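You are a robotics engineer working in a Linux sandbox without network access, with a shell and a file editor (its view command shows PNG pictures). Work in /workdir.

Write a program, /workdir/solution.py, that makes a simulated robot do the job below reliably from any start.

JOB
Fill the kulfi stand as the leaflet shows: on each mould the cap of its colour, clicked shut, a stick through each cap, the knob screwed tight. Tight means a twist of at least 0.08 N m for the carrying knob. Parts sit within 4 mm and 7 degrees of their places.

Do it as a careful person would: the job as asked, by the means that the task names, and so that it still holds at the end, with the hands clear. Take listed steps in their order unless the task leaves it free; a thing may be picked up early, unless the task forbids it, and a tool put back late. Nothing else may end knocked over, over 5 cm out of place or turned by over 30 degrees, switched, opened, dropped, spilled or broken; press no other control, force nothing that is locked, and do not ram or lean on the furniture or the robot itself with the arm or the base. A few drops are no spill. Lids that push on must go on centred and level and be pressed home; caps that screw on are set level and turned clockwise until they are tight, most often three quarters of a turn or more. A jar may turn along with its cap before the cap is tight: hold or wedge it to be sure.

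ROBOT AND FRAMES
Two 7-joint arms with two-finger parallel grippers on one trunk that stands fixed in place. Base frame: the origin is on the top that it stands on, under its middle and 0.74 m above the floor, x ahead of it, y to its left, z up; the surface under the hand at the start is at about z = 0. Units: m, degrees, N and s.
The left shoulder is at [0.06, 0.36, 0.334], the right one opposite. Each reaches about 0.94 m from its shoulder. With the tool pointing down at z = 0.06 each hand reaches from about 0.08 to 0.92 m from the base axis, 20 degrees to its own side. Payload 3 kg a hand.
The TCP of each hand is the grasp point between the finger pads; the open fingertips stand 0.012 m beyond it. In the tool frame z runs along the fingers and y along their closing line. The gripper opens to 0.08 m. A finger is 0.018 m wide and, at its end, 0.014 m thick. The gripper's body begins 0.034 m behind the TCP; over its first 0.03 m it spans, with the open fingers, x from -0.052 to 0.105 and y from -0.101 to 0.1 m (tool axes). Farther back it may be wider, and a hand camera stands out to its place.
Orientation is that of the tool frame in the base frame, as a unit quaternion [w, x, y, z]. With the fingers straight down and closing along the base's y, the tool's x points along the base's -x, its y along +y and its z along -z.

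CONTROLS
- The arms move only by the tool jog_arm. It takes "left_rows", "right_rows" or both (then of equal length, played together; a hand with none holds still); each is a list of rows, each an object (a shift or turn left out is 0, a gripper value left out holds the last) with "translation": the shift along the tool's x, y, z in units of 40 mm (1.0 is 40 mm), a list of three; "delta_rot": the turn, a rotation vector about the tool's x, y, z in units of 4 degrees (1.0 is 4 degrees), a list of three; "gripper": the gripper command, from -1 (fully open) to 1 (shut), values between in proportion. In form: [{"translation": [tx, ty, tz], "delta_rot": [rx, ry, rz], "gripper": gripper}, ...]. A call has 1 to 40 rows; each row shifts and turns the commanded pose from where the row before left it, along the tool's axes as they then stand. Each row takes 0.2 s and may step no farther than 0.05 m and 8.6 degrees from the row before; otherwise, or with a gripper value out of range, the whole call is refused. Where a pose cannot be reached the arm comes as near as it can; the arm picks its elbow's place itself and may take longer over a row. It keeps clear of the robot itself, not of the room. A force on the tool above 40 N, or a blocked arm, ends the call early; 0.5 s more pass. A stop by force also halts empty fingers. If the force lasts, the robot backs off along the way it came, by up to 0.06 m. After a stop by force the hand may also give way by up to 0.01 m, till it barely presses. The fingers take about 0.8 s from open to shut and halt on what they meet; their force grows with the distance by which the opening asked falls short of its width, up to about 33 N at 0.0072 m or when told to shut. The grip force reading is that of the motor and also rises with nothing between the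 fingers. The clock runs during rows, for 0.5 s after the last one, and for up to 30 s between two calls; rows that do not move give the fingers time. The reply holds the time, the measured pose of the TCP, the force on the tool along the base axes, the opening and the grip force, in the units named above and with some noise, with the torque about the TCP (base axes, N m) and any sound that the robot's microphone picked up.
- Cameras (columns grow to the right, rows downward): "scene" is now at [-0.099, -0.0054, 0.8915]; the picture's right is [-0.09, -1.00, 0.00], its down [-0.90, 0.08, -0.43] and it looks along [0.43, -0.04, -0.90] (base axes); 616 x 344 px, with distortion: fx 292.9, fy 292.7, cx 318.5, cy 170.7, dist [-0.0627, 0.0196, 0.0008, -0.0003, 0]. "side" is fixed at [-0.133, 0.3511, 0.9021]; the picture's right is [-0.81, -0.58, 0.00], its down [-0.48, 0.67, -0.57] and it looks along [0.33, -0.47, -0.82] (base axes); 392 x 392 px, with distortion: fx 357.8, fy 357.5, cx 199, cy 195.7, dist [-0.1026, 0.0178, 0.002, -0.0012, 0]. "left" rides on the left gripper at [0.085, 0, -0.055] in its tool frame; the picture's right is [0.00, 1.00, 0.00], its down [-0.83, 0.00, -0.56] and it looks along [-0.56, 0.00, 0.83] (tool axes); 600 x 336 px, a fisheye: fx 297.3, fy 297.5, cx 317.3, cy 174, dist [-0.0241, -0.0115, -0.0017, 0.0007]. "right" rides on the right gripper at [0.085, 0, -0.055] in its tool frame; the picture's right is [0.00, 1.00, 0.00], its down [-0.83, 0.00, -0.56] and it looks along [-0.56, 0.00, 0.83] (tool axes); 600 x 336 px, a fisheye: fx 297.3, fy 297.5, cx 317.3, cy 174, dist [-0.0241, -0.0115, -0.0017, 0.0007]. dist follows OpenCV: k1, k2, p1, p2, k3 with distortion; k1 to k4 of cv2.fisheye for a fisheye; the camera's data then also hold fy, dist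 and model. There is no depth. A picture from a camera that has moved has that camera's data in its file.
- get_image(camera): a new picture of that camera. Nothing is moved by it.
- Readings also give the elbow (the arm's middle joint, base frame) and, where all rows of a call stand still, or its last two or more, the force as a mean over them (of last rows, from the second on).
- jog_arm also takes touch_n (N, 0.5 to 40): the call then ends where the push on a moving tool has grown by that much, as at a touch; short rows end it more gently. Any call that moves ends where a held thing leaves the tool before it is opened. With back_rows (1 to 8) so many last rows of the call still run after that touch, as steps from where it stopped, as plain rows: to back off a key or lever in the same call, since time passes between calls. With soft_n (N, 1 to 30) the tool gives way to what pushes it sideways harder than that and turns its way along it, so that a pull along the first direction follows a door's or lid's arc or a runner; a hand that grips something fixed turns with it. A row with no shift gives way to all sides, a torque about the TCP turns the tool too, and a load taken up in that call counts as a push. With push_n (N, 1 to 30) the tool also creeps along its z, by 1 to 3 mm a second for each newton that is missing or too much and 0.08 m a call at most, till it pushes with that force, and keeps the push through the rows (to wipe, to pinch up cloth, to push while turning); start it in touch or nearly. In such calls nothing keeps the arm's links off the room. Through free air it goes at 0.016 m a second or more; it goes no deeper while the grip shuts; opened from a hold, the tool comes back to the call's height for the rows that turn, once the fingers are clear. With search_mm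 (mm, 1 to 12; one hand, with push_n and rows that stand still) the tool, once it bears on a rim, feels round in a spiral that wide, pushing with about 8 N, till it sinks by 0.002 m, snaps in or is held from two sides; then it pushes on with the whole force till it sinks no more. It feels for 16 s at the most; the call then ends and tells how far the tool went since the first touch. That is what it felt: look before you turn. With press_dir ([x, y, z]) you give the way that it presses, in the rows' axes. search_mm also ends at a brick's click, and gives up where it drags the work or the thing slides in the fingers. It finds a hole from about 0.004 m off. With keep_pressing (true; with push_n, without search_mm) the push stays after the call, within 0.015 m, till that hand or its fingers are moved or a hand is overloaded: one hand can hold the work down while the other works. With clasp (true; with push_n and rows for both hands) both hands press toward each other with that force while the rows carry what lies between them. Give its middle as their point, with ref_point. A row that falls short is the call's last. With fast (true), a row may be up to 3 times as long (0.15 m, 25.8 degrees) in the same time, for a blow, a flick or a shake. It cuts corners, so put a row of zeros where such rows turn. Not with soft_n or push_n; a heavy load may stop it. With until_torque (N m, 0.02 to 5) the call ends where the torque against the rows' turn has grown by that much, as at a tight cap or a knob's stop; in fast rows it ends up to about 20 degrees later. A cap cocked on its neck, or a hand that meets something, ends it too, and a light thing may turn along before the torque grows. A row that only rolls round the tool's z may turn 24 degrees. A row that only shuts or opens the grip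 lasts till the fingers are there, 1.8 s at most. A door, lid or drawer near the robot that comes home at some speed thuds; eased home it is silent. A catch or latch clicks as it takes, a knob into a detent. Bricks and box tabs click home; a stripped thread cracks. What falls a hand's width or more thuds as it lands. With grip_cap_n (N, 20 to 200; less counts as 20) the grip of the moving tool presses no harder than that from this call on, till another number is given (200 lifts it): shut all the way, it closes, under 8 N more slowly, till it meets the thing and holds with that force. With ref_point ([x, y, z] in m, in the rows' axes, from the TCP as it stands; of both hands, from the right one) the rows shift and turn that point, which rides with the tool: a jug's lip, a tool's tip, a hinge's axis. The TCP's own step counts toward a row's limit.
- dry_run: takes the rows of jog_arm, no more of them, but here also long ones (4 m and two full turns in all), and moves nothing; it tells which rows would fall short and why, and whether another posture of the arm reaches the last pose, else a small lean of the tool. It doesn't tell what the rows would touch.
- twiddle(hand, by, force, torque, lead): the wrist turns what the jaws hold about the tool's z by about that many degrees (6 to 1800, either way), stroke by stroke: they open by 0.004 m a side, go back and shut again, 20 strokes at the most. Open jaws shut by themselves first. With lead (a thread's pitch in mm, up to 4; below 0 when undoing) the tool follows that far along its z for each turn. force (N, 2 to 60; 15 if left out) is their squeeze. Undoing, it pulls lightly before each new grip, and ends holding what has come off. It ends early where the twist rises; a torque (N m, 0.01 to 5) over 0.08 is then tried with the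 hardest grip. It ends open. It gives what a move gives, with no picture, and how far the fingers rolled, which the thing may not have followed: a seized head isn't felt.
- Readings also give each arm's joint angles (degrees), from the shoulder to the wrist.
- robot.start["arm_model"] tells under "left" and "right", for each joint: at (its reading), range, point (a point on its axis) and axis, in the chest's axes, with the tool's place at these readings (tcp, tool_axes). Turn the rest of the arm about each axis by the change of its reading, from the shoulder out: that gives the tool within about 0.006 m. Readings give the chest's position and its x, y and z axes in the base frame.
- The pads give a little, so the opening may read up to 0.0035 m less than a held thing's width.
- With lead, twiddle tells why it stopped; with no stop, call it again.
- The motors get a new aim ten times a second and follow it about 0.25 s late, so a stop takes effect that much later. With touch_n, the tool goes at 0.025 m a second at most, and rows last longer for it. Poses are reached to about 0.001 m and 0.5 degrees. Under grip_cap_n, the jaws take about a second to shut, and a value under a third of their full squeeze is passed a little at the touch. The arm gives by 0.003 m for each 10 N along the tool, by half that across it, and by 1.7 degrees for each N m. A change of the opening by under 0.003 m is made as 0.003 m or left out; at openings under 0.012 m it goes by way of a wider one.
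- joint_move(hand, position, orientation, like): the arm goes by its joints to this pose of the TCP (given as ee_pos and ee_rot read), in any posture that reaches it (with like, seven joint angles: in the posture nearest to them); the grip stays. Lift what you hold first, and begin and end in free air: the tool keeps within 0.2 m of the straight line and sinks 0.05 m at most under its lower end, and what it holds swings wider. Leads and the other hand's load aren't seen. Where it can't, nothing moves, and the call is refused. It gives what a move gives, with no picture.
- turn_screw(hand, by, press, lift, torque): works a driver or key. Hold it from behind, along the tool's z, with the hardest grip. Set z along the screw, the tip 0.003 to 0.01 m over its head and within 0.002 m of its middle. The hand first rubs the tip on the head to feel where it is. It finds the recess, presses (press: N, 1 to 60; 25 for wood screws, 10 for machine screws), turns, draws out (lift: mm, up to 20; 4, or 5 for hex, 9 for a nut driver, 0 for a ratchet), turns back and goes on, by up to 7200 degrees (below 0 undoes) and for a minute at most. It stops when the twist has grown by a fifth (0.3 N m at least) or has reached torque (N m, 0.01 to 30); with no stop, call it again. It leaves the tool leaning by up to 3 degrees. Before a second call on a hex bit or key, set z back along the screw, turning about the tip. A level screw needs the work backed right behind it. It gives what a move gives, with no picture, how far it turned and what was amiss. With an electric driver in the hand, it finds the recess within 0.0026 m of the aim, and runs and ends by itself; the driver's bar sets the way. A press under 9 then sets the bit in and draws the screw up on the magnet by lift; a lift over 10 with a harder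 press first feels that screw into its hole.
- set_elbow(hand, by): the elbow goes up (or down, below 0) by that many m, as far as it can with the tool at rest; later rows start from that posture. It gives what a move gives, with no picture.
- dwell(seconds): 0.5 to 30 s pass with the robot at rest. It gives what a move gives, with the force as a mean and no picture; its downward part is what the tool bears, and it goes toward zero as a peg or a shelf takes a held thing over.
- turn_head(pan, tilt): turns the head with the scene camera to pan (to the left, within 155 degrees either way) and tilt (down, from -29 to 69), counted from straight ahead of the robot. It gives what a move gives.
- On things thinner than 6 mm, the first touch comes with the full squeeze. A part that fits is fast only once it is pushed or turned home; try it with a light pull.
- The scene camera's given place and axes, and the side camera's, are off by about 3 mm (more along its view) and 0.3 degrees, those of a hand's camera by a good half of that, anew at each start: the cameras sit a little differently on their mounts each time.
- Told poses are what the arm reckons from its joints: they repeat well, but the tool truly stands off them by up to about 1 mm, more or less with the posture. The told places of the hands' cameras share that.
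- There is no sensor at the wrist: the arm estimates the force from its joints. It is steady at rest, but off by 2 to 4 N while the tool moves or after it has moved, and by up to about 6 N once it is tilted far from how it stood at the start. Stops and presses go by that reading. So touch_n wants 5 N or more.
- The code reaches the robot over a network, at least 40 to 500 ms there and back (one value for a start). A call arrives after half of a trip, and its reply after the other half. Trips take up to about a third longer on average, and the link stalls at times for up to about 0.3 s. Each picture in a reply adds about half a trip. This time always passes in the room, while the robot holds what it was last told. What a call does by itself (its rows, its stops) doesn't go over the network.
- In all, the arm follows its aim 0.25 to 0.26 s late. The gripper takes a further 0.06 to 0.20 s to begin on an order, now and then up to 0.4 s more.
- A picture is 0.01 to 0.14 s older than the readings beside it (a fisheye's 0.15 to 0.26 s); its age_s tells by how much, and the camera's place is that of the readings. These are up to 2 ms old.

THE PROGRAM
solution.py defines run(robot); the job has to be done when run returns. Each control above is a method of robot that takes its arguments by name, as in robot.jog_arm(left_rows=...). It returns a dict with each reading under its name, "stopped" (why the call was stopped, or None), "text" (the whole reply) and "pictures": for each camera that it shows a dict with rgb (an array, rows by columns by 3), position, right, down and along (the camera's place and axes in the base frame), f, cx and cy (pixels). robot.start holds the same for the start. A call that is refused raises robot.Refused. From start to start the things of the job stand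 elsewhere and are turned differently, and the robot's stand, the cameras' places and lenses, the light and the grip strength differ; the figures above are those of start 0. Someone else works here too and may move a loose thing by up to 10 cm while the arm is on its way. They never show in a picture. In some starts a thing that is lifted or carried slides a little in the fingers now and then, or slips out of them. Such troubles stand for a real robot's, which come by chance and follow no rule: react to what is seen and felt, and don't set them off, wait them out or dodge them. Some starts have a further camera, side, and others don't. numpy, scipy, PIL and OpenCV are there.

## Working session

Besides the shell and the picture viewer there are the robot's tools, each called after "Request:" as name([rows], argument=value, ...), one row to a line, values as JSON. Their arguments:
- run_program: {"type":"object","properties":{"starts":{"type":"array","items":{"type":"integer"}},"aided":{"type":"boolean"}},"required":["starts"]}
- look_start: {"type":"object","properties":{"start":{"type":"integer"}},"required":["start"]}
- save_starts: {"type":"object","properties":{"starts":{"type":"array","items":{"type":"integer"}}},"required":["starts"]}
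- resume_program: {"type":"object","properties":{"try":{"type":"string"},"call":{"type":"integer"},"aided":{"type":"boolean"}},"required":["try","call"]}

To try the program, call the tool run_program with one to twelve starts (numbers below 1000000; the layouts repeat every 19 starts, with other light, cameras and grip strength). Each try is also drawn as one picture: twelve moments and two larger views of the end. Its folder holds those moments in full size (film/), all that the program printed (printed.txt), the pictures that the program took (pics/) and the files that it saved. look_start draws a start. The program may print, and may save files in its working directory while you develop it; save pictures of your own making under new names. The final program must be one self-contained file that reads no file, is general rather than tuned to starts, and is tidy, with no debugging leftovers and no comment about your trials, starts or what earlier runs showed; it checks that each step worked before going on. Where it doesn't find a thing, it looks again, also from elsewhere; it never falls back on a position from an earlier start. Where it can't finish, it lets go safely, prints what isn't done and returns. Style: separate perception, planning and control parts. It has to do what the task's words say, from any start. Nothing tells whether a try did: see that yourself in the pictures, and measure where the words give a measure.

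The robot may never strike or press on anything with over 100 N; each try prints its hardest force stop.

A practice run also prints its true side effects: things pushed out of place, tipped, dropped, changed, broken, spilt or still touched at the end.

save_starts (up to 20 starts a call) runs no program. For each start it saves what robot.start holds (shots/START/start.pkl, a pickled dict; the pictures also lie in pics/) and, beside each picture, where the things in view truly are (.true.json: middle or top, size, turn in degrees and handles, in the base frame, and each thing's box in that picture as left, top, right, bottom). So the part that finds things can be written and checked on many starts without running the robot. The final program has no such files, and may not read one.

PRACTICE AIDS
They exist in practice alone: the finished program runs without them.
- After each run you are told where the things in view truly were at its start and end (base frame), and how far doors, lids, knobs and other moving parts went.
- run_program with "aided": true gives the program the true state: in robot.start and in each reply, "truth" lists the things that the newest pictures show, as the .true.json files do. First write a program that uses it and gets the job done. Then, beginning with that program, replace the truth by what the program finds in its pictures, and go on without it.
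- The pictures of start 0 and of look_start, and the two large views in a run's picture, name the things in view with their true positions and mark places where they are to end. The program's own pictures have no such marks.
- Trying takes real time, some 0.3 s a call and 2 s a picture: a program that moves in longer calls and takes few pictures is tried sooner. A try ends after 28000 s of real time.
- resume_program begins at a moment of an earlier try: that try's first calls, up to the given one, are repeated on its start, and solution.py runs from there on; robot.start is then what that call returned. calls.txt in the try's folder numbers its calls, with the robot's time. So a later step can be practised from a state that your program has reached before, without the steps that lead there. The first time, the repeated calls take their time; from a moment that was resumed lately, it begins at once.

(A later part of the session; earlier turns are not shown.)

View /workdir/dev/mont0.png

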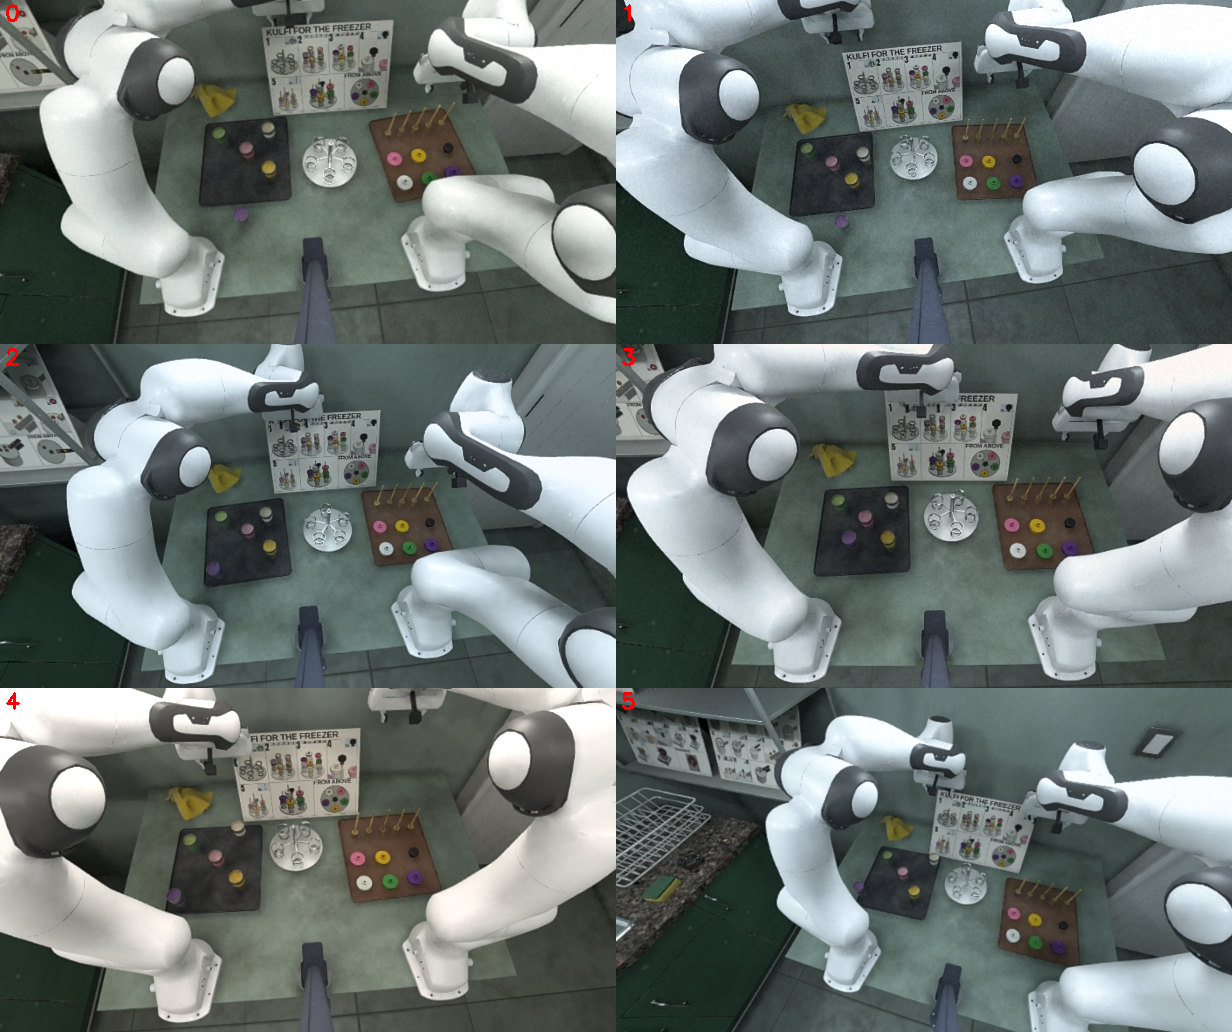

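View /workdir/dev/mont6.png

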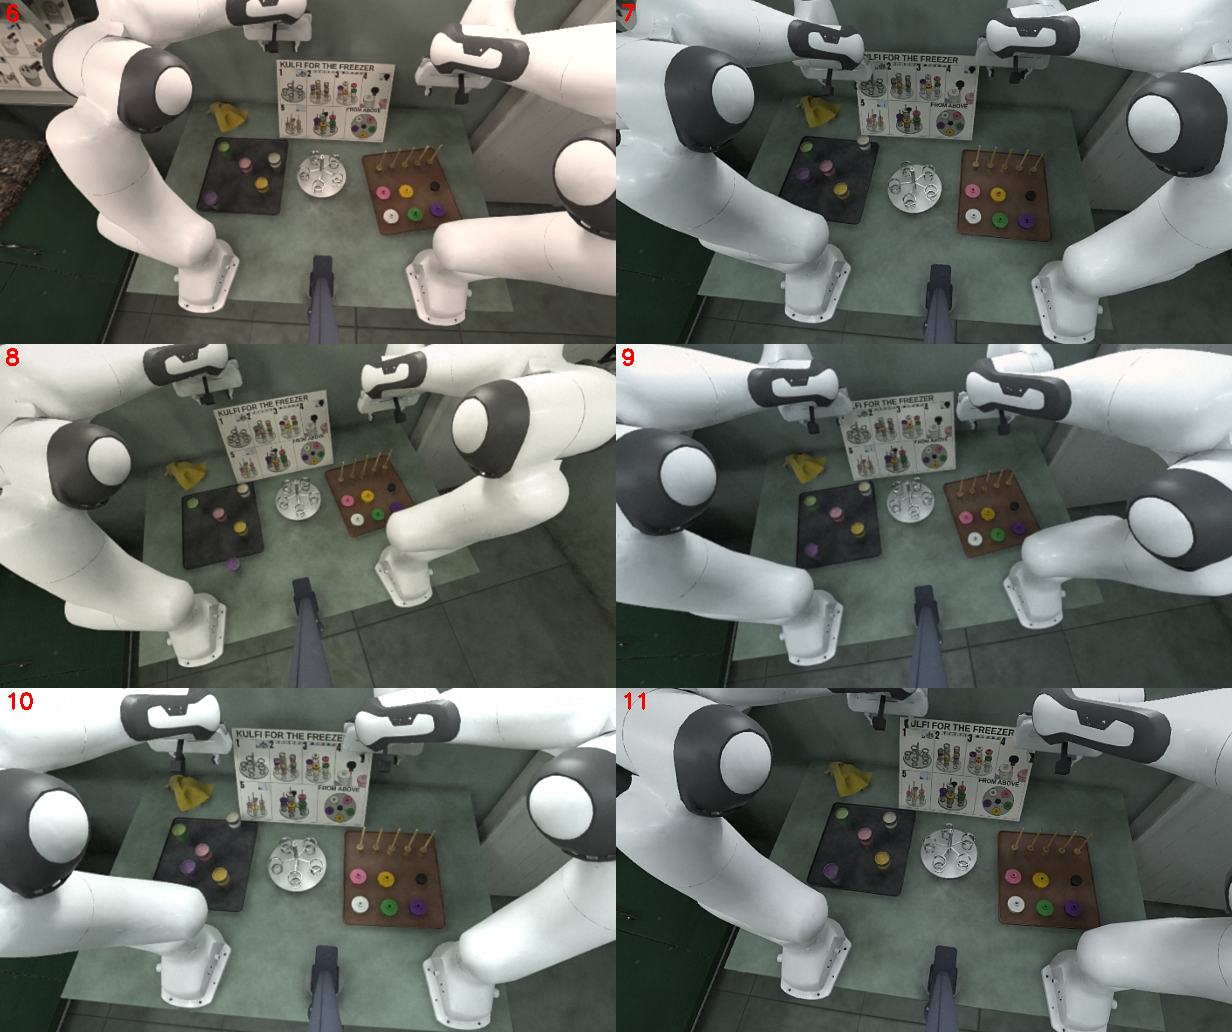

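View /workdir/dev/mont12.png

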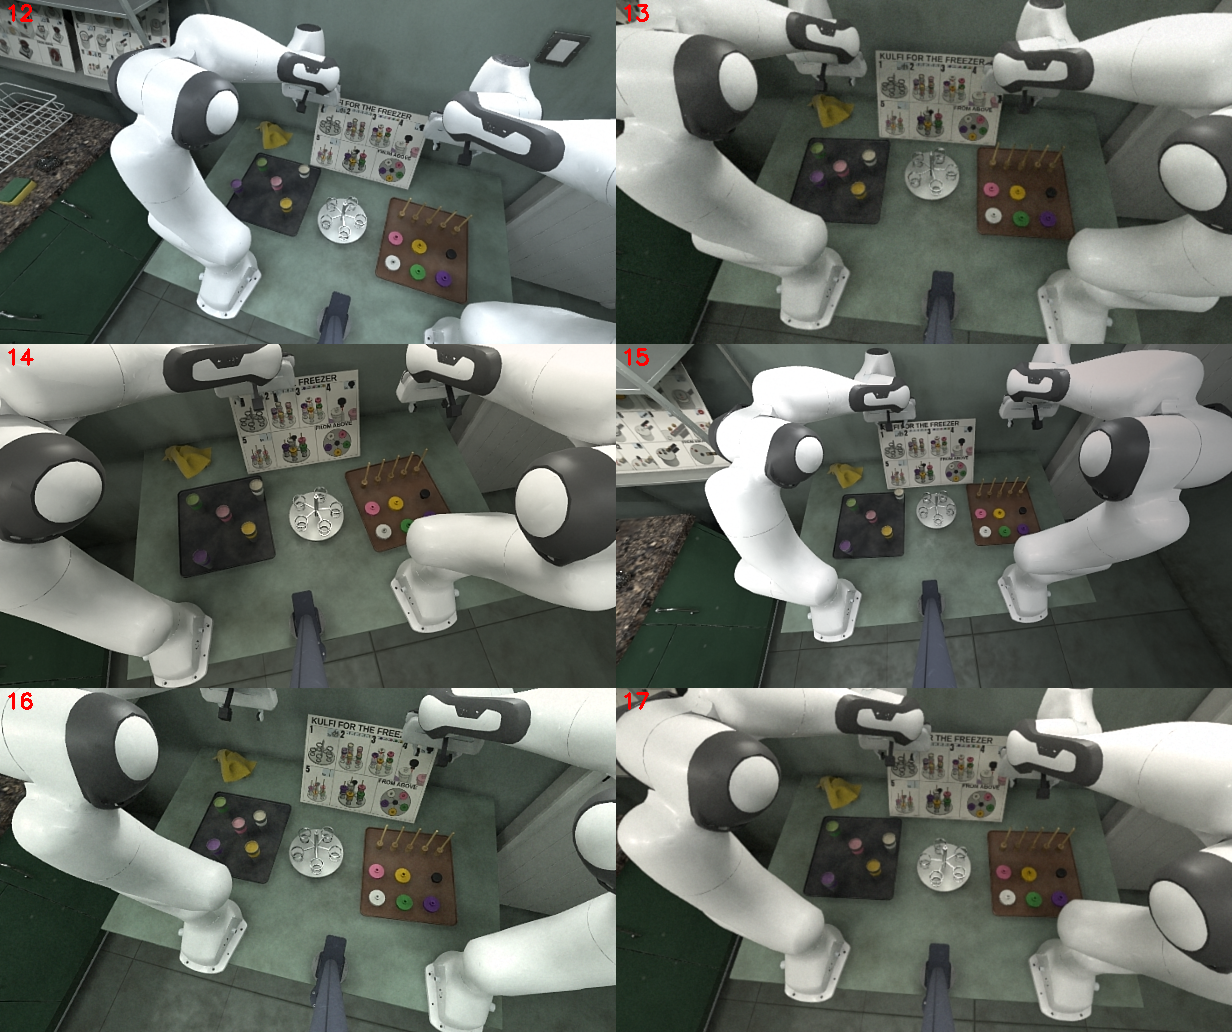

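```bash
cd /workdir; cat > dev/tab.py <<'E'
import json, glob, pickle, numpy as np
for i in range(19):
    d=pickle.load(open(f'shots/{i}/start.pkl','rb'))
    th={}
    for f in glob.glob(f'shots/{i}/pics/*.true.json'):
        for t in json.load(open(f))['things']:
            th[(t['name'],tuple(t['centre']))]=t
    print('---',i,list(d['pictures']),d['left_ee_pos'],d['left_ee_rot'],d['right_ee_pos'],d['right_ee_rot'],d['head pan, tilt'], d['chest position'])
    print('  '+'; '.join(f"{k[0].replace(' mould','').replace('bamboo ','')} {t['centre'][0]:.3f},{t['centre'][1]:.3f},{t['foot_top_z'][0]:.3f} y{t['yaw']:.0f}" for k,t in sorted(th.items())))
E
python3 dev/tab.py
```

```text
--- 0 ['scene', 'right', 'left', 'side'] [0.6688, 0.0103, 0.3113] [0.0, 0.0, 1.0, 0.0] [0.3846, -0.3824, 0.3069] [-0.003, 0.002, 1.0, 0.001] [-5.1, 64.6] [-0.0001, 0.0001, 0.3341]
  stick 0.426,-0.292,0.004 y-83; stick 0.432,-0.341,0.004 y-83; stick 0.439,-0.391,0.004 y-83; stick 0.445,-0.441,0.004 y-83; stick 0.451,-0.490,0.004 y-83; green cap 0.248,-0.400,0.004 y-83; jamun 0.164,0.201,0.000 y107; kulfi stand 0.342,-0.079,0.000 y-169; malai 0.448,0.115,0.004 y121; mango 0.303,0.115,0.004 y-90; pink cap 0.331,-0.299,0.004 y-83; pista 0.443,0.275,0.004 y-90; purple cap 0.264,-0.483,0.004 y-83; rose 0.378,0.185,0.004 y-90; white cap 0.243,-0.315,0.004 y-83; yellow cap 0.337,-0.384,0.004 y-83
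--- 1 ['scene', 'right', 'left', 'side'] [0.6645, 0.1728, 0.3503] [0.0, 0.001, 1.0, 0.0] [0.4577, -0.2955, 0.329] [0.0, -0.002, 1.0, -0.001] [-7.7, 63.4] [0.0001, -0.0002, 0.334]
  stick 0.435,-0.405,0.004 y-95; stick 0.440,-0.355,0.004 y-95; stick 0.444,-0.305,0.004 y-95; stick 0.449,-0.255,0.004 y-95; stick 0.453,-0.205,0.004 y-95; green cap 0.256,-0.274,0.004 y-95; jamun 0.162,0.248,0.000 y-23; kulfi stand 0.401,0.002,0.000 y-172; malai 0.401,0.177,0.004 y103; mango 0.303,0.215,0.004 y-90; pink cap 0.359,-0.192,0.004 y-95; pista 0.443,0.375,0.004 y-90; purple cap 0.254,-0.359,0.004 y-95; rose 0.378,0.285,0.004 y-90; white cap 0.269,-0.189,0.004 y-95; yellow cap 0.346,-0.276,0.004 y-95
--- 2 ['scene', 'right', 'left', 'side'] [0.6587, 0.0043, 0.2579] [0.001, -0.001, 1.0, 0.0] [0.3548, -0.3825, 0.3296] [0.001, -0.002, 1.0, 0.0] [-5.2, 59.6] [0.0001, -0.0, 0.3339]
  stick 0.450,-0.493,0.004 y-90; stick 0.450,-0.443,0.004 y-90; stick 0.450,-0.393,0.004 y-90; stick 0.451,-0.343,0.004 y-90; stick 0.451,-0.293,0.004 y-90; green cap 0.261,-0.377,0.004 y-90; jamun 0.219,0.290,0.004 y-98; kulfi stand 0.367,-0.092,0.000 y163; malai 0.410,0.126,0.004 y-76; mango 0.280,0.112,0.004 y-86; pink cap 0.356,-0.288,0.004 y-90; pista 0.408,0.282,0.004 y-86; purple cap 0.265,-0.462,0.004 y-90; rose 0.349,0.187,0.004 y-86; white cap 0.266,-0.292,0.004 y-90; yellow cap 0.351,-0.373,0.004 y-90
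--- 3 ['scene', 'right', 'left', 'side'] [0.5958, 0.0302, 0.301] [0.0, -0.001, 1.0, 0.0] [0.5356, -0.4357, 0.2498] [0.0, 0.0, 1.0, 0.0] [-0.1, 60.7] [-0.0, 0.0002, 0.3341]
  stick 0.459,-0.258,0.004 y-88; stick 0.461,-0.308,0.004 y-88; stick 0.462,-0.358,0.004 y-88; stick 0.464,-0.408,0.004 y-88; stick 0.465,-0.458,0.004 y-88; green cap 0.272,-0.349,0.004 y-88; jamun 0.289,0.252,0.004 y-43; kulfi stand 0.401,-0.057,0.000 y-78; malai 0.425,0.135,0.004 y-46; mango 0.288,0.137,0.004 y-87; pink cap 0.364,-0.256,0.004 y-88; pista 0.419,0.304,0.004 y-87; purple cap 0.279,-0.434,0.004 y-88; rose 0.359,0.211,0.004 y-87; white cap 0.274,-0.264,0.004 y-88; yellow cap 0.362,-0.341,0.004 y-88
--- 4 ['scene', 'right', 'left', 'side'] [0.5795, 0.2339, 0.2626] [0.0, 0.0, 1.0, 0.0] [0.6309, -0.2955, 0.3512] [0.0, -0.001, 1.0, -0.001] [-4.2, 62.3] [-0.0001, 0.0001, 0.3341]
  stick 0.454,-0.173,0.004 y-88; stick 0.456,-0.223,0.004 y-88; stick 0.458,-0.273,0.004 y-88; stick 0.460,-0.323,0.004 y-88; stick 0.462,-0.373,0.004 y-88; green cap 0.268,-0.266,0.004 y-88; jamun 0.241,0.395,0.004 y15; kulfi stand 0.422,0.033,0.000 y-87; malai 0.471,0.219,0.004 y-145; mango 0.287,0.214,0.004 y-91; pink cap 0.359,-0.172,0.004 y-88; pista 0.430,0.371,0.004 y-91; purple cap 0.276,-0.351,0.004 y-88; rose 0.363,0.283,0.004 y-91; white cap 0.269,-0.181,0.004 y-88; yellow cap 0.357,-0.257,0.004 y-88
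--- 5 ['scene', 'right', 'left', 'side'] [0.6669, 0.2093, 0.2863] [0.0, 0.0, 1.0, 0.0] [0.5554, -0.2074, 0.3243] [0.001, -0.001, 1.0, 0.0] [15.5, 54.8] [-0.0001, 0.0, 0.3341]
  stick 0.436,-0.396,0.004 y-90; stick 0.436,-0.346,0.004 y-90; stick 0.436,-0.296,0.004 y-90; stick 0.436,-0.246,0.004 y-90; stick 0.437,-0.196,0.004 y-90; green cap 0.246,-0.281,0.004 y-90; jamun 0.258,0.427,0.004 y-124; kulfi stand 0.423,0.021,0.000 y101; malai 0.476,0.178,0.004 y-129; mango 0.299,0.209,0.004 y-87; pink cap 0.342,-0.191,0.004 y-90; pista 0.432,0.375,0.004 y-87; purple cap 0.251,-0.366,0.004 y-90; rose 0.371,0.282,0.004 y-87; white cap 0.252,-0.196,0.004 y-90; yellow cap 0.336,-0.276,0.004 y-90
--- 6 ['scene', 'right', 'left', 'side'] [0.6592, 0.1639, 0.3503] [0.0, -0.001, 1.0, 0.0] [0.5141, -0.3398, 0.3262] [0.0, -0.001, 1.0, 0.0] [2.9, 60.5] [0.0001, -0.0002, 0.3341]
  stick 0.417,-0.196,0.004 y-79; stick 0.426,-0.245,0.004 y-79; stick 0.435,-0.294,0.004 y-79; stick 0.444,-0.343,0.004 y-79; stick 0.454,-0.392,0.004 y-79; green cap 0.246,-0.314,0.004 y-79; jamun 0.243,0.376,0.004 y-34; kulfi stand 0.387,0.016,0.000 y117; malai 0.403,0.185,0.004 y91; mango 0.303,0.215,0.004 y-90; pink cap 0.322,-0.208,0.004 y-79; pista 0.443,0.375,0.004 y-90; purple cap 0.266,-0.397,0.004 y-79; rose 0.378,0.285,0.004 y-90; white cap 0.235,-0.230,0.004 y-79; yellow cap 0.333,-0.293,0.004 y-79
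--- 7 ['scene', 'right', 'left', 'side'] [0.5622, 0.3425, 0.2505] [0.001, 0.001, 1.0, 0.0] [0.5938, -0.1596, 0.3001] [0.0, 0.001, 1.0, 0.0] [4.2, 60.1] [0.0, -0.0, 0.3338]
  stick 0.431,-0.298,0.004 y-91; stick 0.432,-0.248,0.004 y-91; stick 0.434,-0.198,0.004 y-91; stick 0.435,-0.148,0.004 y-91; stick 0.436,-0.098,0.004 y-91; green cap 0.244,-0.178,0.004 y-91; jamun 0.324,0.457,0.004 y138; kulfi stand 0.341,0.105,0.000 y-25; malai 0.469,0.291,0.004 y-45; mango 0.280,0.324,0.004 y-92; pink cap 0.341,-0.091,0.004 y-91; pista 0.427,0.478,0.004 y-92; purple cap 0.247,-0.263,0.004 y-91; rose 0.358,0.391,0.004 y-92; white cap 0.251,-0.093,0.004 y-91; yellow cap 0.334,-0.176,0.004 y-91
--- 8 ['scene', 'right', 'left', 'side'] [0.6639, 0.139, 0.3369] [-0.001, 0.0, 1.0, 0.0] [0.5107, -0.4078, 0.2776] [0.001, 0.0, 1.0, -0.001] [-14.3, 63.8] [0.0, -0.0, 0.3339]
  stick 0.443,-0.250,0.004 y-86; stick 0.446,-0.300,0.004 y-86; stick 0.450,-0.349,0.004 y-86; stick 0.453,-0.399,0.004 y-86; stick 0.457,-0.449,0.004 y-86; green cap 0.259,-0.348,0.004 y-86; jamun 0.179,0.206,0.000 y-78; kulfi stand 0.405,-0.061,0.000 y-94; malai 0.460,0.137,0.004 y14; mango 0.303,0.165,0.004 y-90; pink cap 0.348,-0.251,0.004 y-86; pista 0.443,0.325,0.004 y-90; purple cap 0.270,-0.432,0.004 y-86; rose 0.378,0.235,0.004 y-90; white cap 0.258,-0.263,0.004 y-86; yellow cap 0.349,-0.336,0.004 y-86
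--- 9 ['scene', 'right', 'left', 'side'] [0.5769, 0.2447, 0.297] [0.0, 0.0, 1.0, 0.0] [0.4548, -0.2536, 0.3401] [0.0, 0.001, 1.0, 0.0] [-8.4, 63.1] [-0.0001, -0.0002, 0.3339]
  stick 0.414,-0.183,0.004 y-83; stick 0.419,-0.232,0.004 y-83; stick 0.425,-0.282,0.004 y-83; stick 0.431,-0.332,0.004 y-83; stick 0.436,-0.381,0.004 y-83; green cap 0.235,-0.289,0.004 y-83; jamun 0.241,0.344,0.004 y160; kulfi stand 0.421,0.008,0.000 y-83; malai 0.461,0.167,0.004 y63; mango 0.296,0.194,0.004 y-87; pink cap 0.319,-0.188,0.004 y-83; pista 0.428,0.361,0.004 y-87; purple cap 0.249,-0.373,0.004 y-83; rose 0.367,0.267,0.004 y-87; white cap 0.230,-0.204,0.004 y-83; yellow cap 0.323,-0.273,0.004 y-83
--- 10 ['scene', 'right', 'left', 'side'] [0.4886, 0.3678, 0.2981] [0.0, 0.0, 1.0, 0.0] [0.5489, -0.1101, 0.2677] [0.0, -0.001, 1.0, 0.0] [4.3, 62.4] [-0.0, 0.0002, 0.3339]
  stick 0.405,-0.086,0.004 y-89; stick 0.406,-0.136,0.004 y-89; stick 0.407,-0.186,0.004 y-89; stick 0.408,-0.236,0.004 y-89; stick 0.409,-0.286,0.004 y-89; green cap 0.217,-0.175,0.004 y-89; jamun 0.271,0.413,0.004 y95; kulfi stand 0.340,0.108,0.000 y-16; malai 0.451,0.319,0.004 y-77; mango 0.253,0.315,0.004 y-90; pink cap 0.310,-0.083,0.004 y-89; pista 0.393,0.475,0.004 y-90; purple cap 0.223,-0.259,0.004 y-89; rose 0.328,0.385,0.004 y-90; white cap 0.220,-0.090,0.004 y-89; yellow cap 0.306,-0.168,0.004 y-89
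--- 11 ['scene', 'right', 'left', 'side'] [0.5945, 0.2186, 0.3302] [0.0, 0.0, 1.0, 0.0] [0.4933, -0.1942, 0.347] [0.0, -0.001, 1.0, 0.0] [7.4, 62.5] [-0.0001, -0.0001, 0.3343]
  stick 0.427,-0.180,0.004 y-87; stick 0.429,-0.230,0.004 y-87; stick 0.432,-0.280,0.004 y-87; stick 0.435,-0.330,0.004 y-87; stick 0.438,-0.380,0.004 y-87; green cap 0.242,-0.276,0.004 y-87; jamun 0.246,0.353,0.004 y-174; kulfi stand 0.392,0.026,0.000 y103; malai 0.447,0.222,0.004 y71; mango 0.303,0.215,0.004 y-90; pink cap 0.332,-0.180,0.004 y-87; pista 0.443,0.375,0.004 y-90; purple cap 0.251,-0.360,0.004 y-87; rose 0.378,0.285,0.004 y-90; white cap 0.242,-0.190,0.004 y-87; yellow cap 0.331,-0.266,0.004 y-87
--- 12 ['scene', 'right', 'left', 'side'] [0.6067, 0.2726, 0.2795] [0.001, -0.001, 1.0, 0.0] [0.4881, -0.2007, 0.3438] [0.0, 0.0, 1.0, 0.0] [17.8, 54.1] [-0.0001, 0.0, 0.3339]
  stick 0.421,-0.342,0.004 y-91; stick 0.421,-0.292,0.004 y-91; stick 0.422,-0.242,0.004 y-91; stick 0.422,-0.192,0.004 y-91; stick 0.423,-0.142,0.004 y-91; green cap 0.232,-0.225,0.004 y-91; jamun 0.321,0.473,0.004 y-13; kulfi stand 0.340,0.064,0.000 y-70; malai 0.463,0.255,0.004 y-90; mango 0.303,0.265,0.004 y-90; pink cap 0.328,-0.136,0.004 y-91; pista 0.443,0.425,0.004 y-90; purple cap 0.236,-0.310,0.004 y-91; rose 0.378,0.335,0.004 y-90; white cap 0.238,-0.140,0.004 y-91; yellow cap 0.322,-0.221,0.004 y-91
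--- 13 ['scene', 'right', 'left', 'side'] [0.577, 0.3698, 0.2442] [0.0, 0.001, 1.0, 0.0] [0.5161, -0.163, 0.2746] [0.0, 0.0, 1.0, 0.0] [5.3, 59.5] [0.0001, 0.0001, 0.3341]
  stick 0.460,-0.137,0.004 y-89; stick 0.461,-0.187,0.004 y-89; stick 0.463,-0.237,0.004 y-89; stick 0.464,-0.287,0.004 y-89; stick 0.465,-0.337,0.004 y-89; green cap 0.272,-0.227,0.004 y-89; jamun 0.321,0.409,0.004 y135; kulfi stand 0.405,0.063,0.000 y72; malai 0.413,0.265,0.004 y-131; mango 0.293,0.273,0.004 y-87; pink cap 0.365,-0.135,0.004 y-89; pista 0.425,0.440,0.004 y-87; purple cap 0.279,-0.312,0.004 y-89; rose 0.364,0.347,0.004 y-87; white cap 0.275,-0.142,0.004 y-89; yellow cap 0.362,-0.220,0.004 y-89
--- 14 ['scene', 'right', 'left', 'side'] [0.5445, 0.0224, 0.3342] [0.0, 0.0, 1.0, 0.0] [0.4384, -0.4191, 0.3351] [0.0, 0.0, 1.0, 0.0] [-11.3, 63.4] [0.0, -0.0, 0.334]
  stick 0.416,-0.276,0.004 y-85; stick 0.421,-0.326,0.004 y-85; stick 0.425,-0.376,0.004 y-85; stick 0.430,-0.426,0.004 y-85; stick 0.435,-0.475,0.004 y-85; green cap 0.235,-0.379,0.004 y-85; jamun 0.231,0.268,0.004 y18; kulfi stand 0.334,-0.091,0.000 y-5; malai 0.439,0.085,0.004 y-115; mango 0.292,0.123,0.004 y-88; pink cap 0.321,-0.280,0.004 y-85; pista 0.425,0.288,0.004 y-88; purple cap 0.248,-0.463,0.004 y-85; rose 0.364,0.196,0.004 y-88; white cap 0.232,-0.294,0.004 y-85; yellow cap 0.324,-0.365,0.004 y-85
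--- 15 ['scene', 'right', 'left', 'side'] [0.6741, 0.1042, 0.275] [0.0, 0.0, 1.0, 0.0] [0.5692, -0.3963, 0.3387] [0.001, 0.0, 1.0, 0.0] [-5.2, 61.1] [0.0, -0.0001, 0.3341]
  stick 0.459,-0.460,0.004 y-91; stick 0.460,-0.410,0.004 y-91; stick 0.461,-0.360,0.004 y-91; stick 0.462,-0.310,0.004 y-91; stick 0.463,-0.260,0.004 y-91; green cap 0.271,-0.341,0.004 y-91; jamun 0.235,0.315,0.004 y-103; kulfi stand 0.406,-0.055,0.000 y-88; malai 0.468,0.104,0.004 y-49; mango 0.284,0.154,0.004 y-92; pink cap 0.368,-0.253,0.004 y-91; pista 0.430,0.308,0.004 y-92; purple cap 0.275,-0.426,0.004 y-91; rose 0.362,0.221,0.004 y-92; white cap 0.278,-0.256,0.004 y-91; yellow cap 0.362,-0.338,0.004 y-91
--- 16 ['scene', 'right', 'left', 'side'] [0.5625, 0.3783, 0.3414] [-0.001, 0.001, 1.0, 0.0] [0.5724, -0.1581, 0.3033] [0.0, 0.0, 1.0, 0.0] [13.3, 63.5] [0.0001, 0.0002, 0.3339]
  stick 0.422,-0.080,0.004 y-84; stick 0.427,-0.130,0.004 y-84; stick 0.432,-0.179,0.004 y-84; stick 0.438,-0.229,0.004 y-84; stick 0.443,-0.279,0.004 y-84; green cap 0.242,-0.184,0.004 y-84; jamun 0.265,0.429,0.004 y-41; kulfi stand 0.352,0.122,0.000 y-4; malai 0.400,0.322,0.004 y-95; mango 0.283,0.310,0.004 y-90; pink cap 0.327,-0.085,0.004 y-84; pista 0.422,0.471,0.004 y-90; purple cap 0.256,-0.268,0.004 y-84; rose 0.358,0.380,0.004 y-90; white cap 0.238,-0.099,0.004 y-84; yellow cap 0.331,-0.170,0.004 y-84
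--- 17 ['scene', 'right', 'left', 'side'] [0.579, 0.1596, 0.276] [0.0, 0.0, 1.0, 0.0] [0.4709, -0.2207, 0.3029] [0.0, 0.0, 1.0, 0.0] [3.6, 62.0] [-0.0001, 0.0001, 0.3341]
  stick 0.437,-0.202,0.004 y-88; stick 0.439,-0.252,0.004 y-88; stick 0.441,-0.302,0.004 y-88; stick 0.443,-0.351,0.004 y-88; stick 0.445,-0.401,0.004 y-88; green cap 0.251,-0.294,0.004 y-88; jamun 0.247,0.351,0.004 y179; kulfi stand 0.352,0.000,0.000 y-110; malai 0.401,0.184,0.004 y-39; mango 0.300,0.218,0.004 y-89; pink cap 0.342,-0.200,0.004 y-88; pista 0.437,0.381,0.004 y-89; purple cap 0.259,-0.379,0.004 y-88; rose 0.373,0.290,0.004 y-89; white cap 0.252,-0.209,0.004 y-88; yellow cap 0.340,-0.286,0.004 y-88
--- 18 ['scene', 'right', 'left', 'side'] [0.6122, 0.0049, 0.2771] [0.0, 0.0, 1.0, 0.0] [0.4246, -0.3733, 0.2824] [-0.001, 0.0, 1.0, -0.001] [-4.6, 63.3] [0.0, 0.0001, 0.3339]
  stick 0.427,-0.505,0.004 y-93; stick 0.430,-0.455,0.004 y-93; stick 0.433,-0.405,0.004 y-93; stick 0.436,-0.355,0.004 y-93; stick 0.438,-0.305,0.004 y-93; green cap 0.244,-0.379,0.004 y-93; jamun 0.118,0.175,0.000 y-17; kulfi stand 0.403,-0.086,0.000 y-122; malai 0.463,0.105,0.004 y-90; mango 0.303,0.115,0.004 y-90; pink cap 0.344,-0.295,0.004 y-93; pista 0.443,0.275,0.004 y-90; purple cap 0.244,-0.465,0.004 y-93; rose 0.378,0.185,0.004 y-90; white cap 0.254,-0.295,0.004 y-93; yellow cap 0.334,-0.379,0.004 y-93
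```

```bash
cd /workdir; python3 -c "
import cv2
im=cv2.imread('shots/0/pics/000_left.png'); im=cv2.rotate(im,cv2.ROTATE_180)
cv2.imwrite('dev/a.png',cv2.resize(im,None,fx=2.5,fy=2.5,interpolation=cv2.INTER_CUBIC))
im=cv2.imread('shots/0/pics/000_right.png'); im=cv2.rotate(im,cv2.ROTATE_180)
cv2.imwrite('dev/b.png',cv2.resize(im,None,fx=2.5,fy=2.5,interpolation=cv2.INTER_CUBIC))
"
```

```text
(no output)
```

View /workdir/dev/a.png

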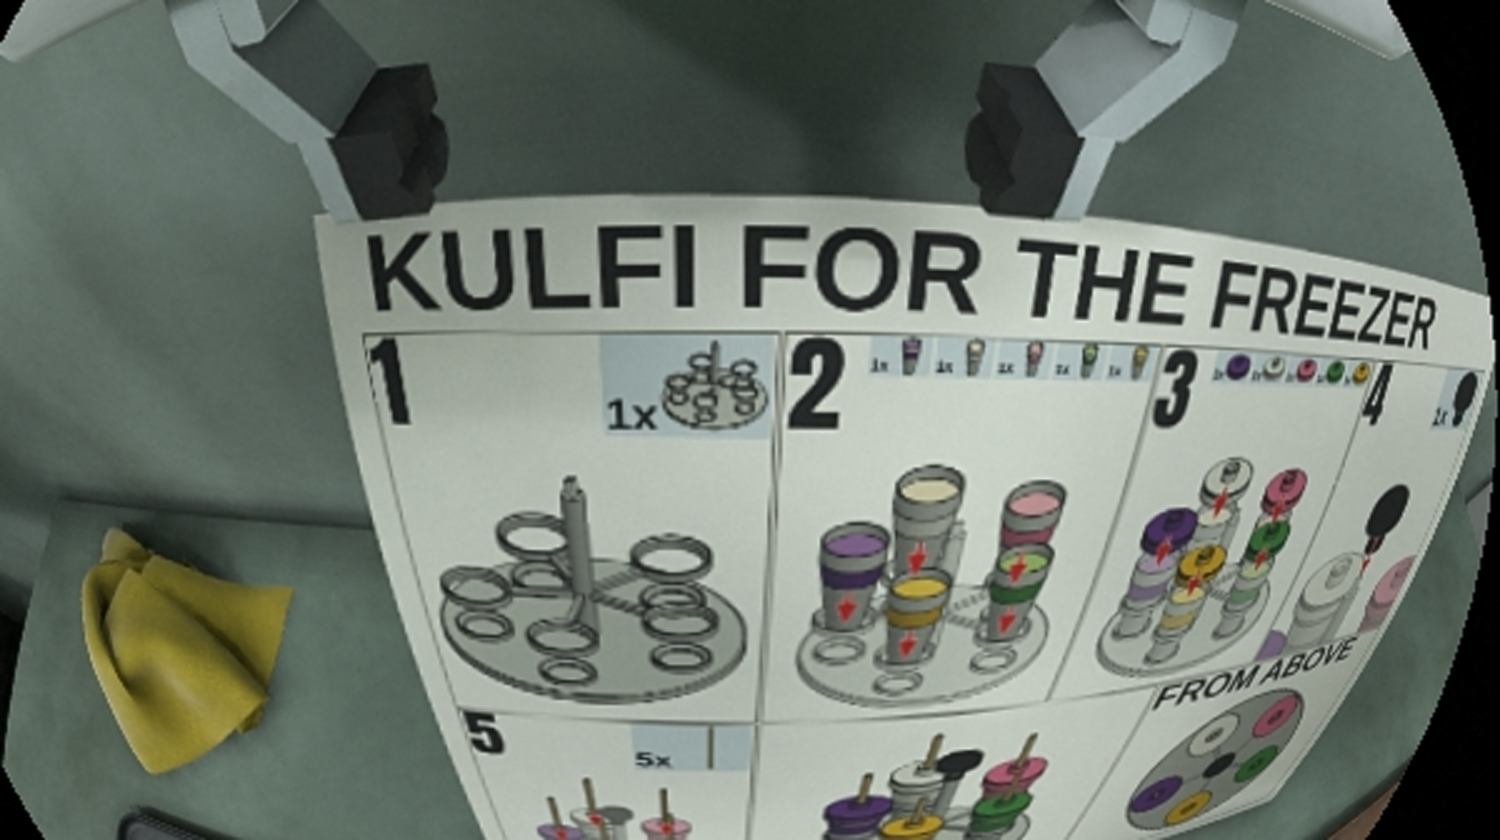

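View /workdir/dev/b.png

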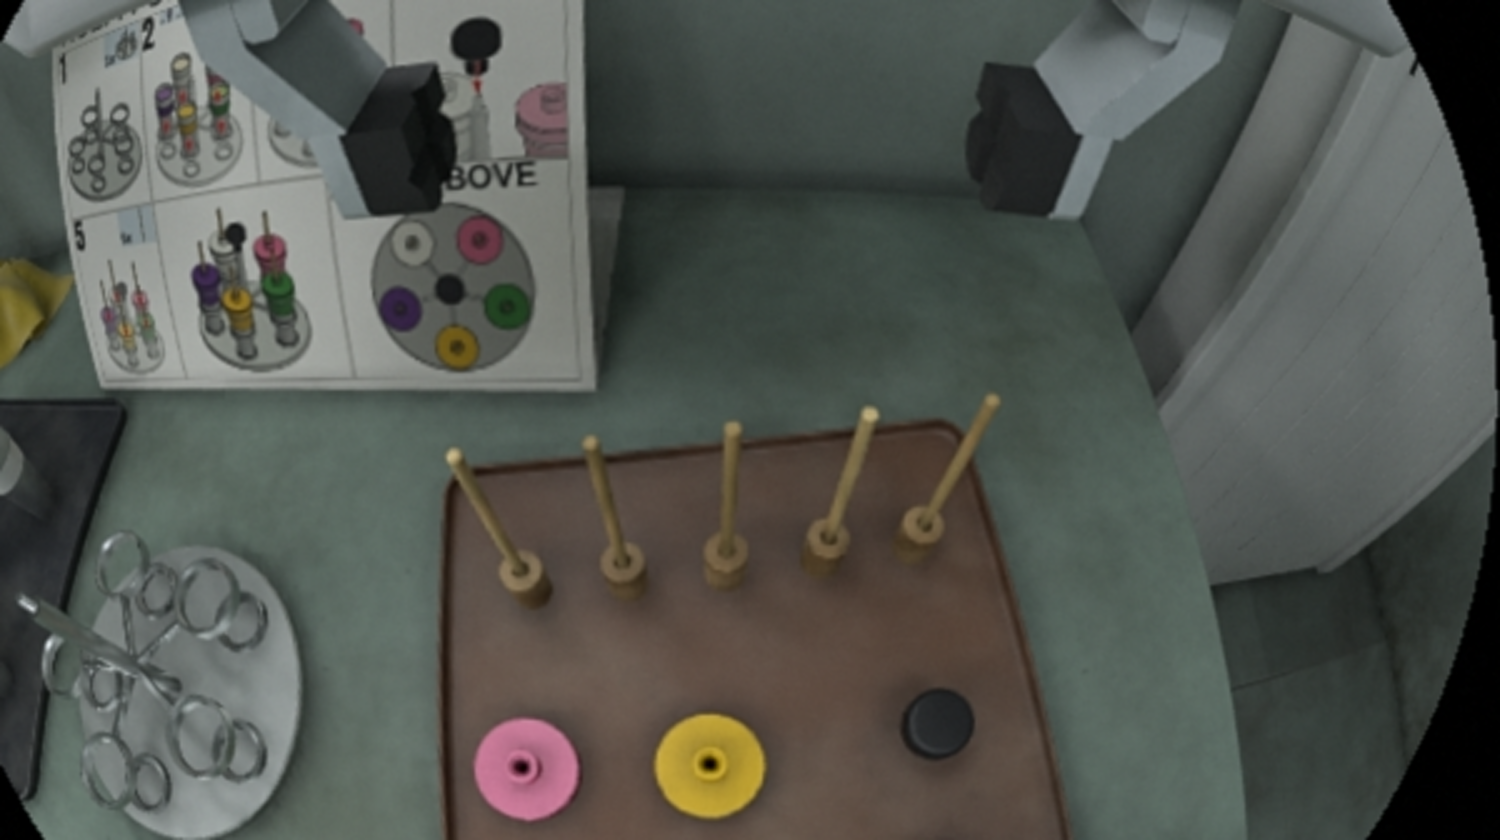

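Request:
look_start(start=7)

```text
time_s: 0.0
left_ee_pos: [0.5622, 0.3425, 0.2505]
left_ee_rot: [0.001, 0.001, 1.0, 0.0]
left_ft_force: [0.0, 0.0, 0.0]
left_torque: [0.0, 0.0, 0.0]
left_gripper_width: 0.08
left_finger_force: 0.1
left_joint angles: [2.2, -1.7, -0.2, 133.5, 0.0, 48.1, 1.9]
left_elbow: [0.133, 0.3571, 0.652]
right_ee_pos: [0.5938, -0.1596, 0.3001]
right_ee_rot: [0.0, 0.001, 1.0, 0.0]
right_ft_force: [0.0, 0.0, 0.0]
right_torque: [0.0, 0.0, 0.0]
right_gripper_width: 0.08
right_finger_force: 0.0
right_joint angles: [16.2, 5.6, 4.5, 116.4, -0.5, 58.1, 21.0]
right_elbow: [0.166, -0.3221, 0.641]
chest position: [0.0, -0.0, 0.3338]
chest axes: [[1.0, 0.0, 0.0], [0.0, 1.0, 0.0], [0.0, 0.0, 1.0]]
head pan, tilt: [4.2, 60.1]
pictures: runs/002_start7/pics/000_scene.png, runs/002_start7/pics/000_right.png, runs/002_start7/pics/000_left.png, runs/002_start7/pics/000_side.png
```

```bash
cd /workdir; cat > dev/mont2.py <<'E'
import cv2, numpy as np, sys
for cam in ('left','right'):
  ims=[cv2.rotate(cv2.imread(f'shots/{i}/pics/000_{cam}.png'),cv2.ROTATE_180) for i in range(19)]
  print(set(i.shape for i in ims))
  for k in range(0,19,12):
    sub=[cv2.resize(i,(600,336)) for i in ims[k:k+12]]
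    for n,s in enumerate(sub): cv2.putText(s,str(k+n),(5,20),0,0.7,(0,0,255),2)
    while len(sub)<12: sub.append(np.zeros_like(sub[0]))
    m=np.vstack([np.hstack(sub[j:j+3]) for j in range(0,12,3)])
    cv2.imwrite(f'dev/mont_{cam}{k}.png',m)
E
python3 dev/mont2.py; cat shots/0/pics/000_right.true.json | head -c 600; grep -l knob shots/*/pics/*.true.json | head
```

```text
{(336, 600, 3)}
{(336, 600, 3)}
{"time_s": 0.0, "things": [{"name": "kulfi stand", "centre": [0.342, -0.079, 0.074], "size": [0.184, 0.184, 0.147], "yaw": -169.0, "tilt": 0, "foot_top_z": [0.0, 0.147], "box": [457, -24, 598, 132]}, {"name": "mango mould", "centre": [0.303, 0.115, 0.048], "size": [0.042, 0.042, 0.088], "yaw": -90.0, "tilt": 0, "foot_top_z": [0.004, 0.092], "box": [590, 46, 630, 94]}, {"name": "bamboo stick", "centre": [0.426, -0.292, 0.074], "size": [0.006, 0.006, 0.14], "yaw": -83.0, "tilt": 0, "foot_top_z": [0.004, 0.144], "box": [389, 105, 421, 157]}, {"name": "pista mould", "centre": [0.443, 0.275, 0.048]
```

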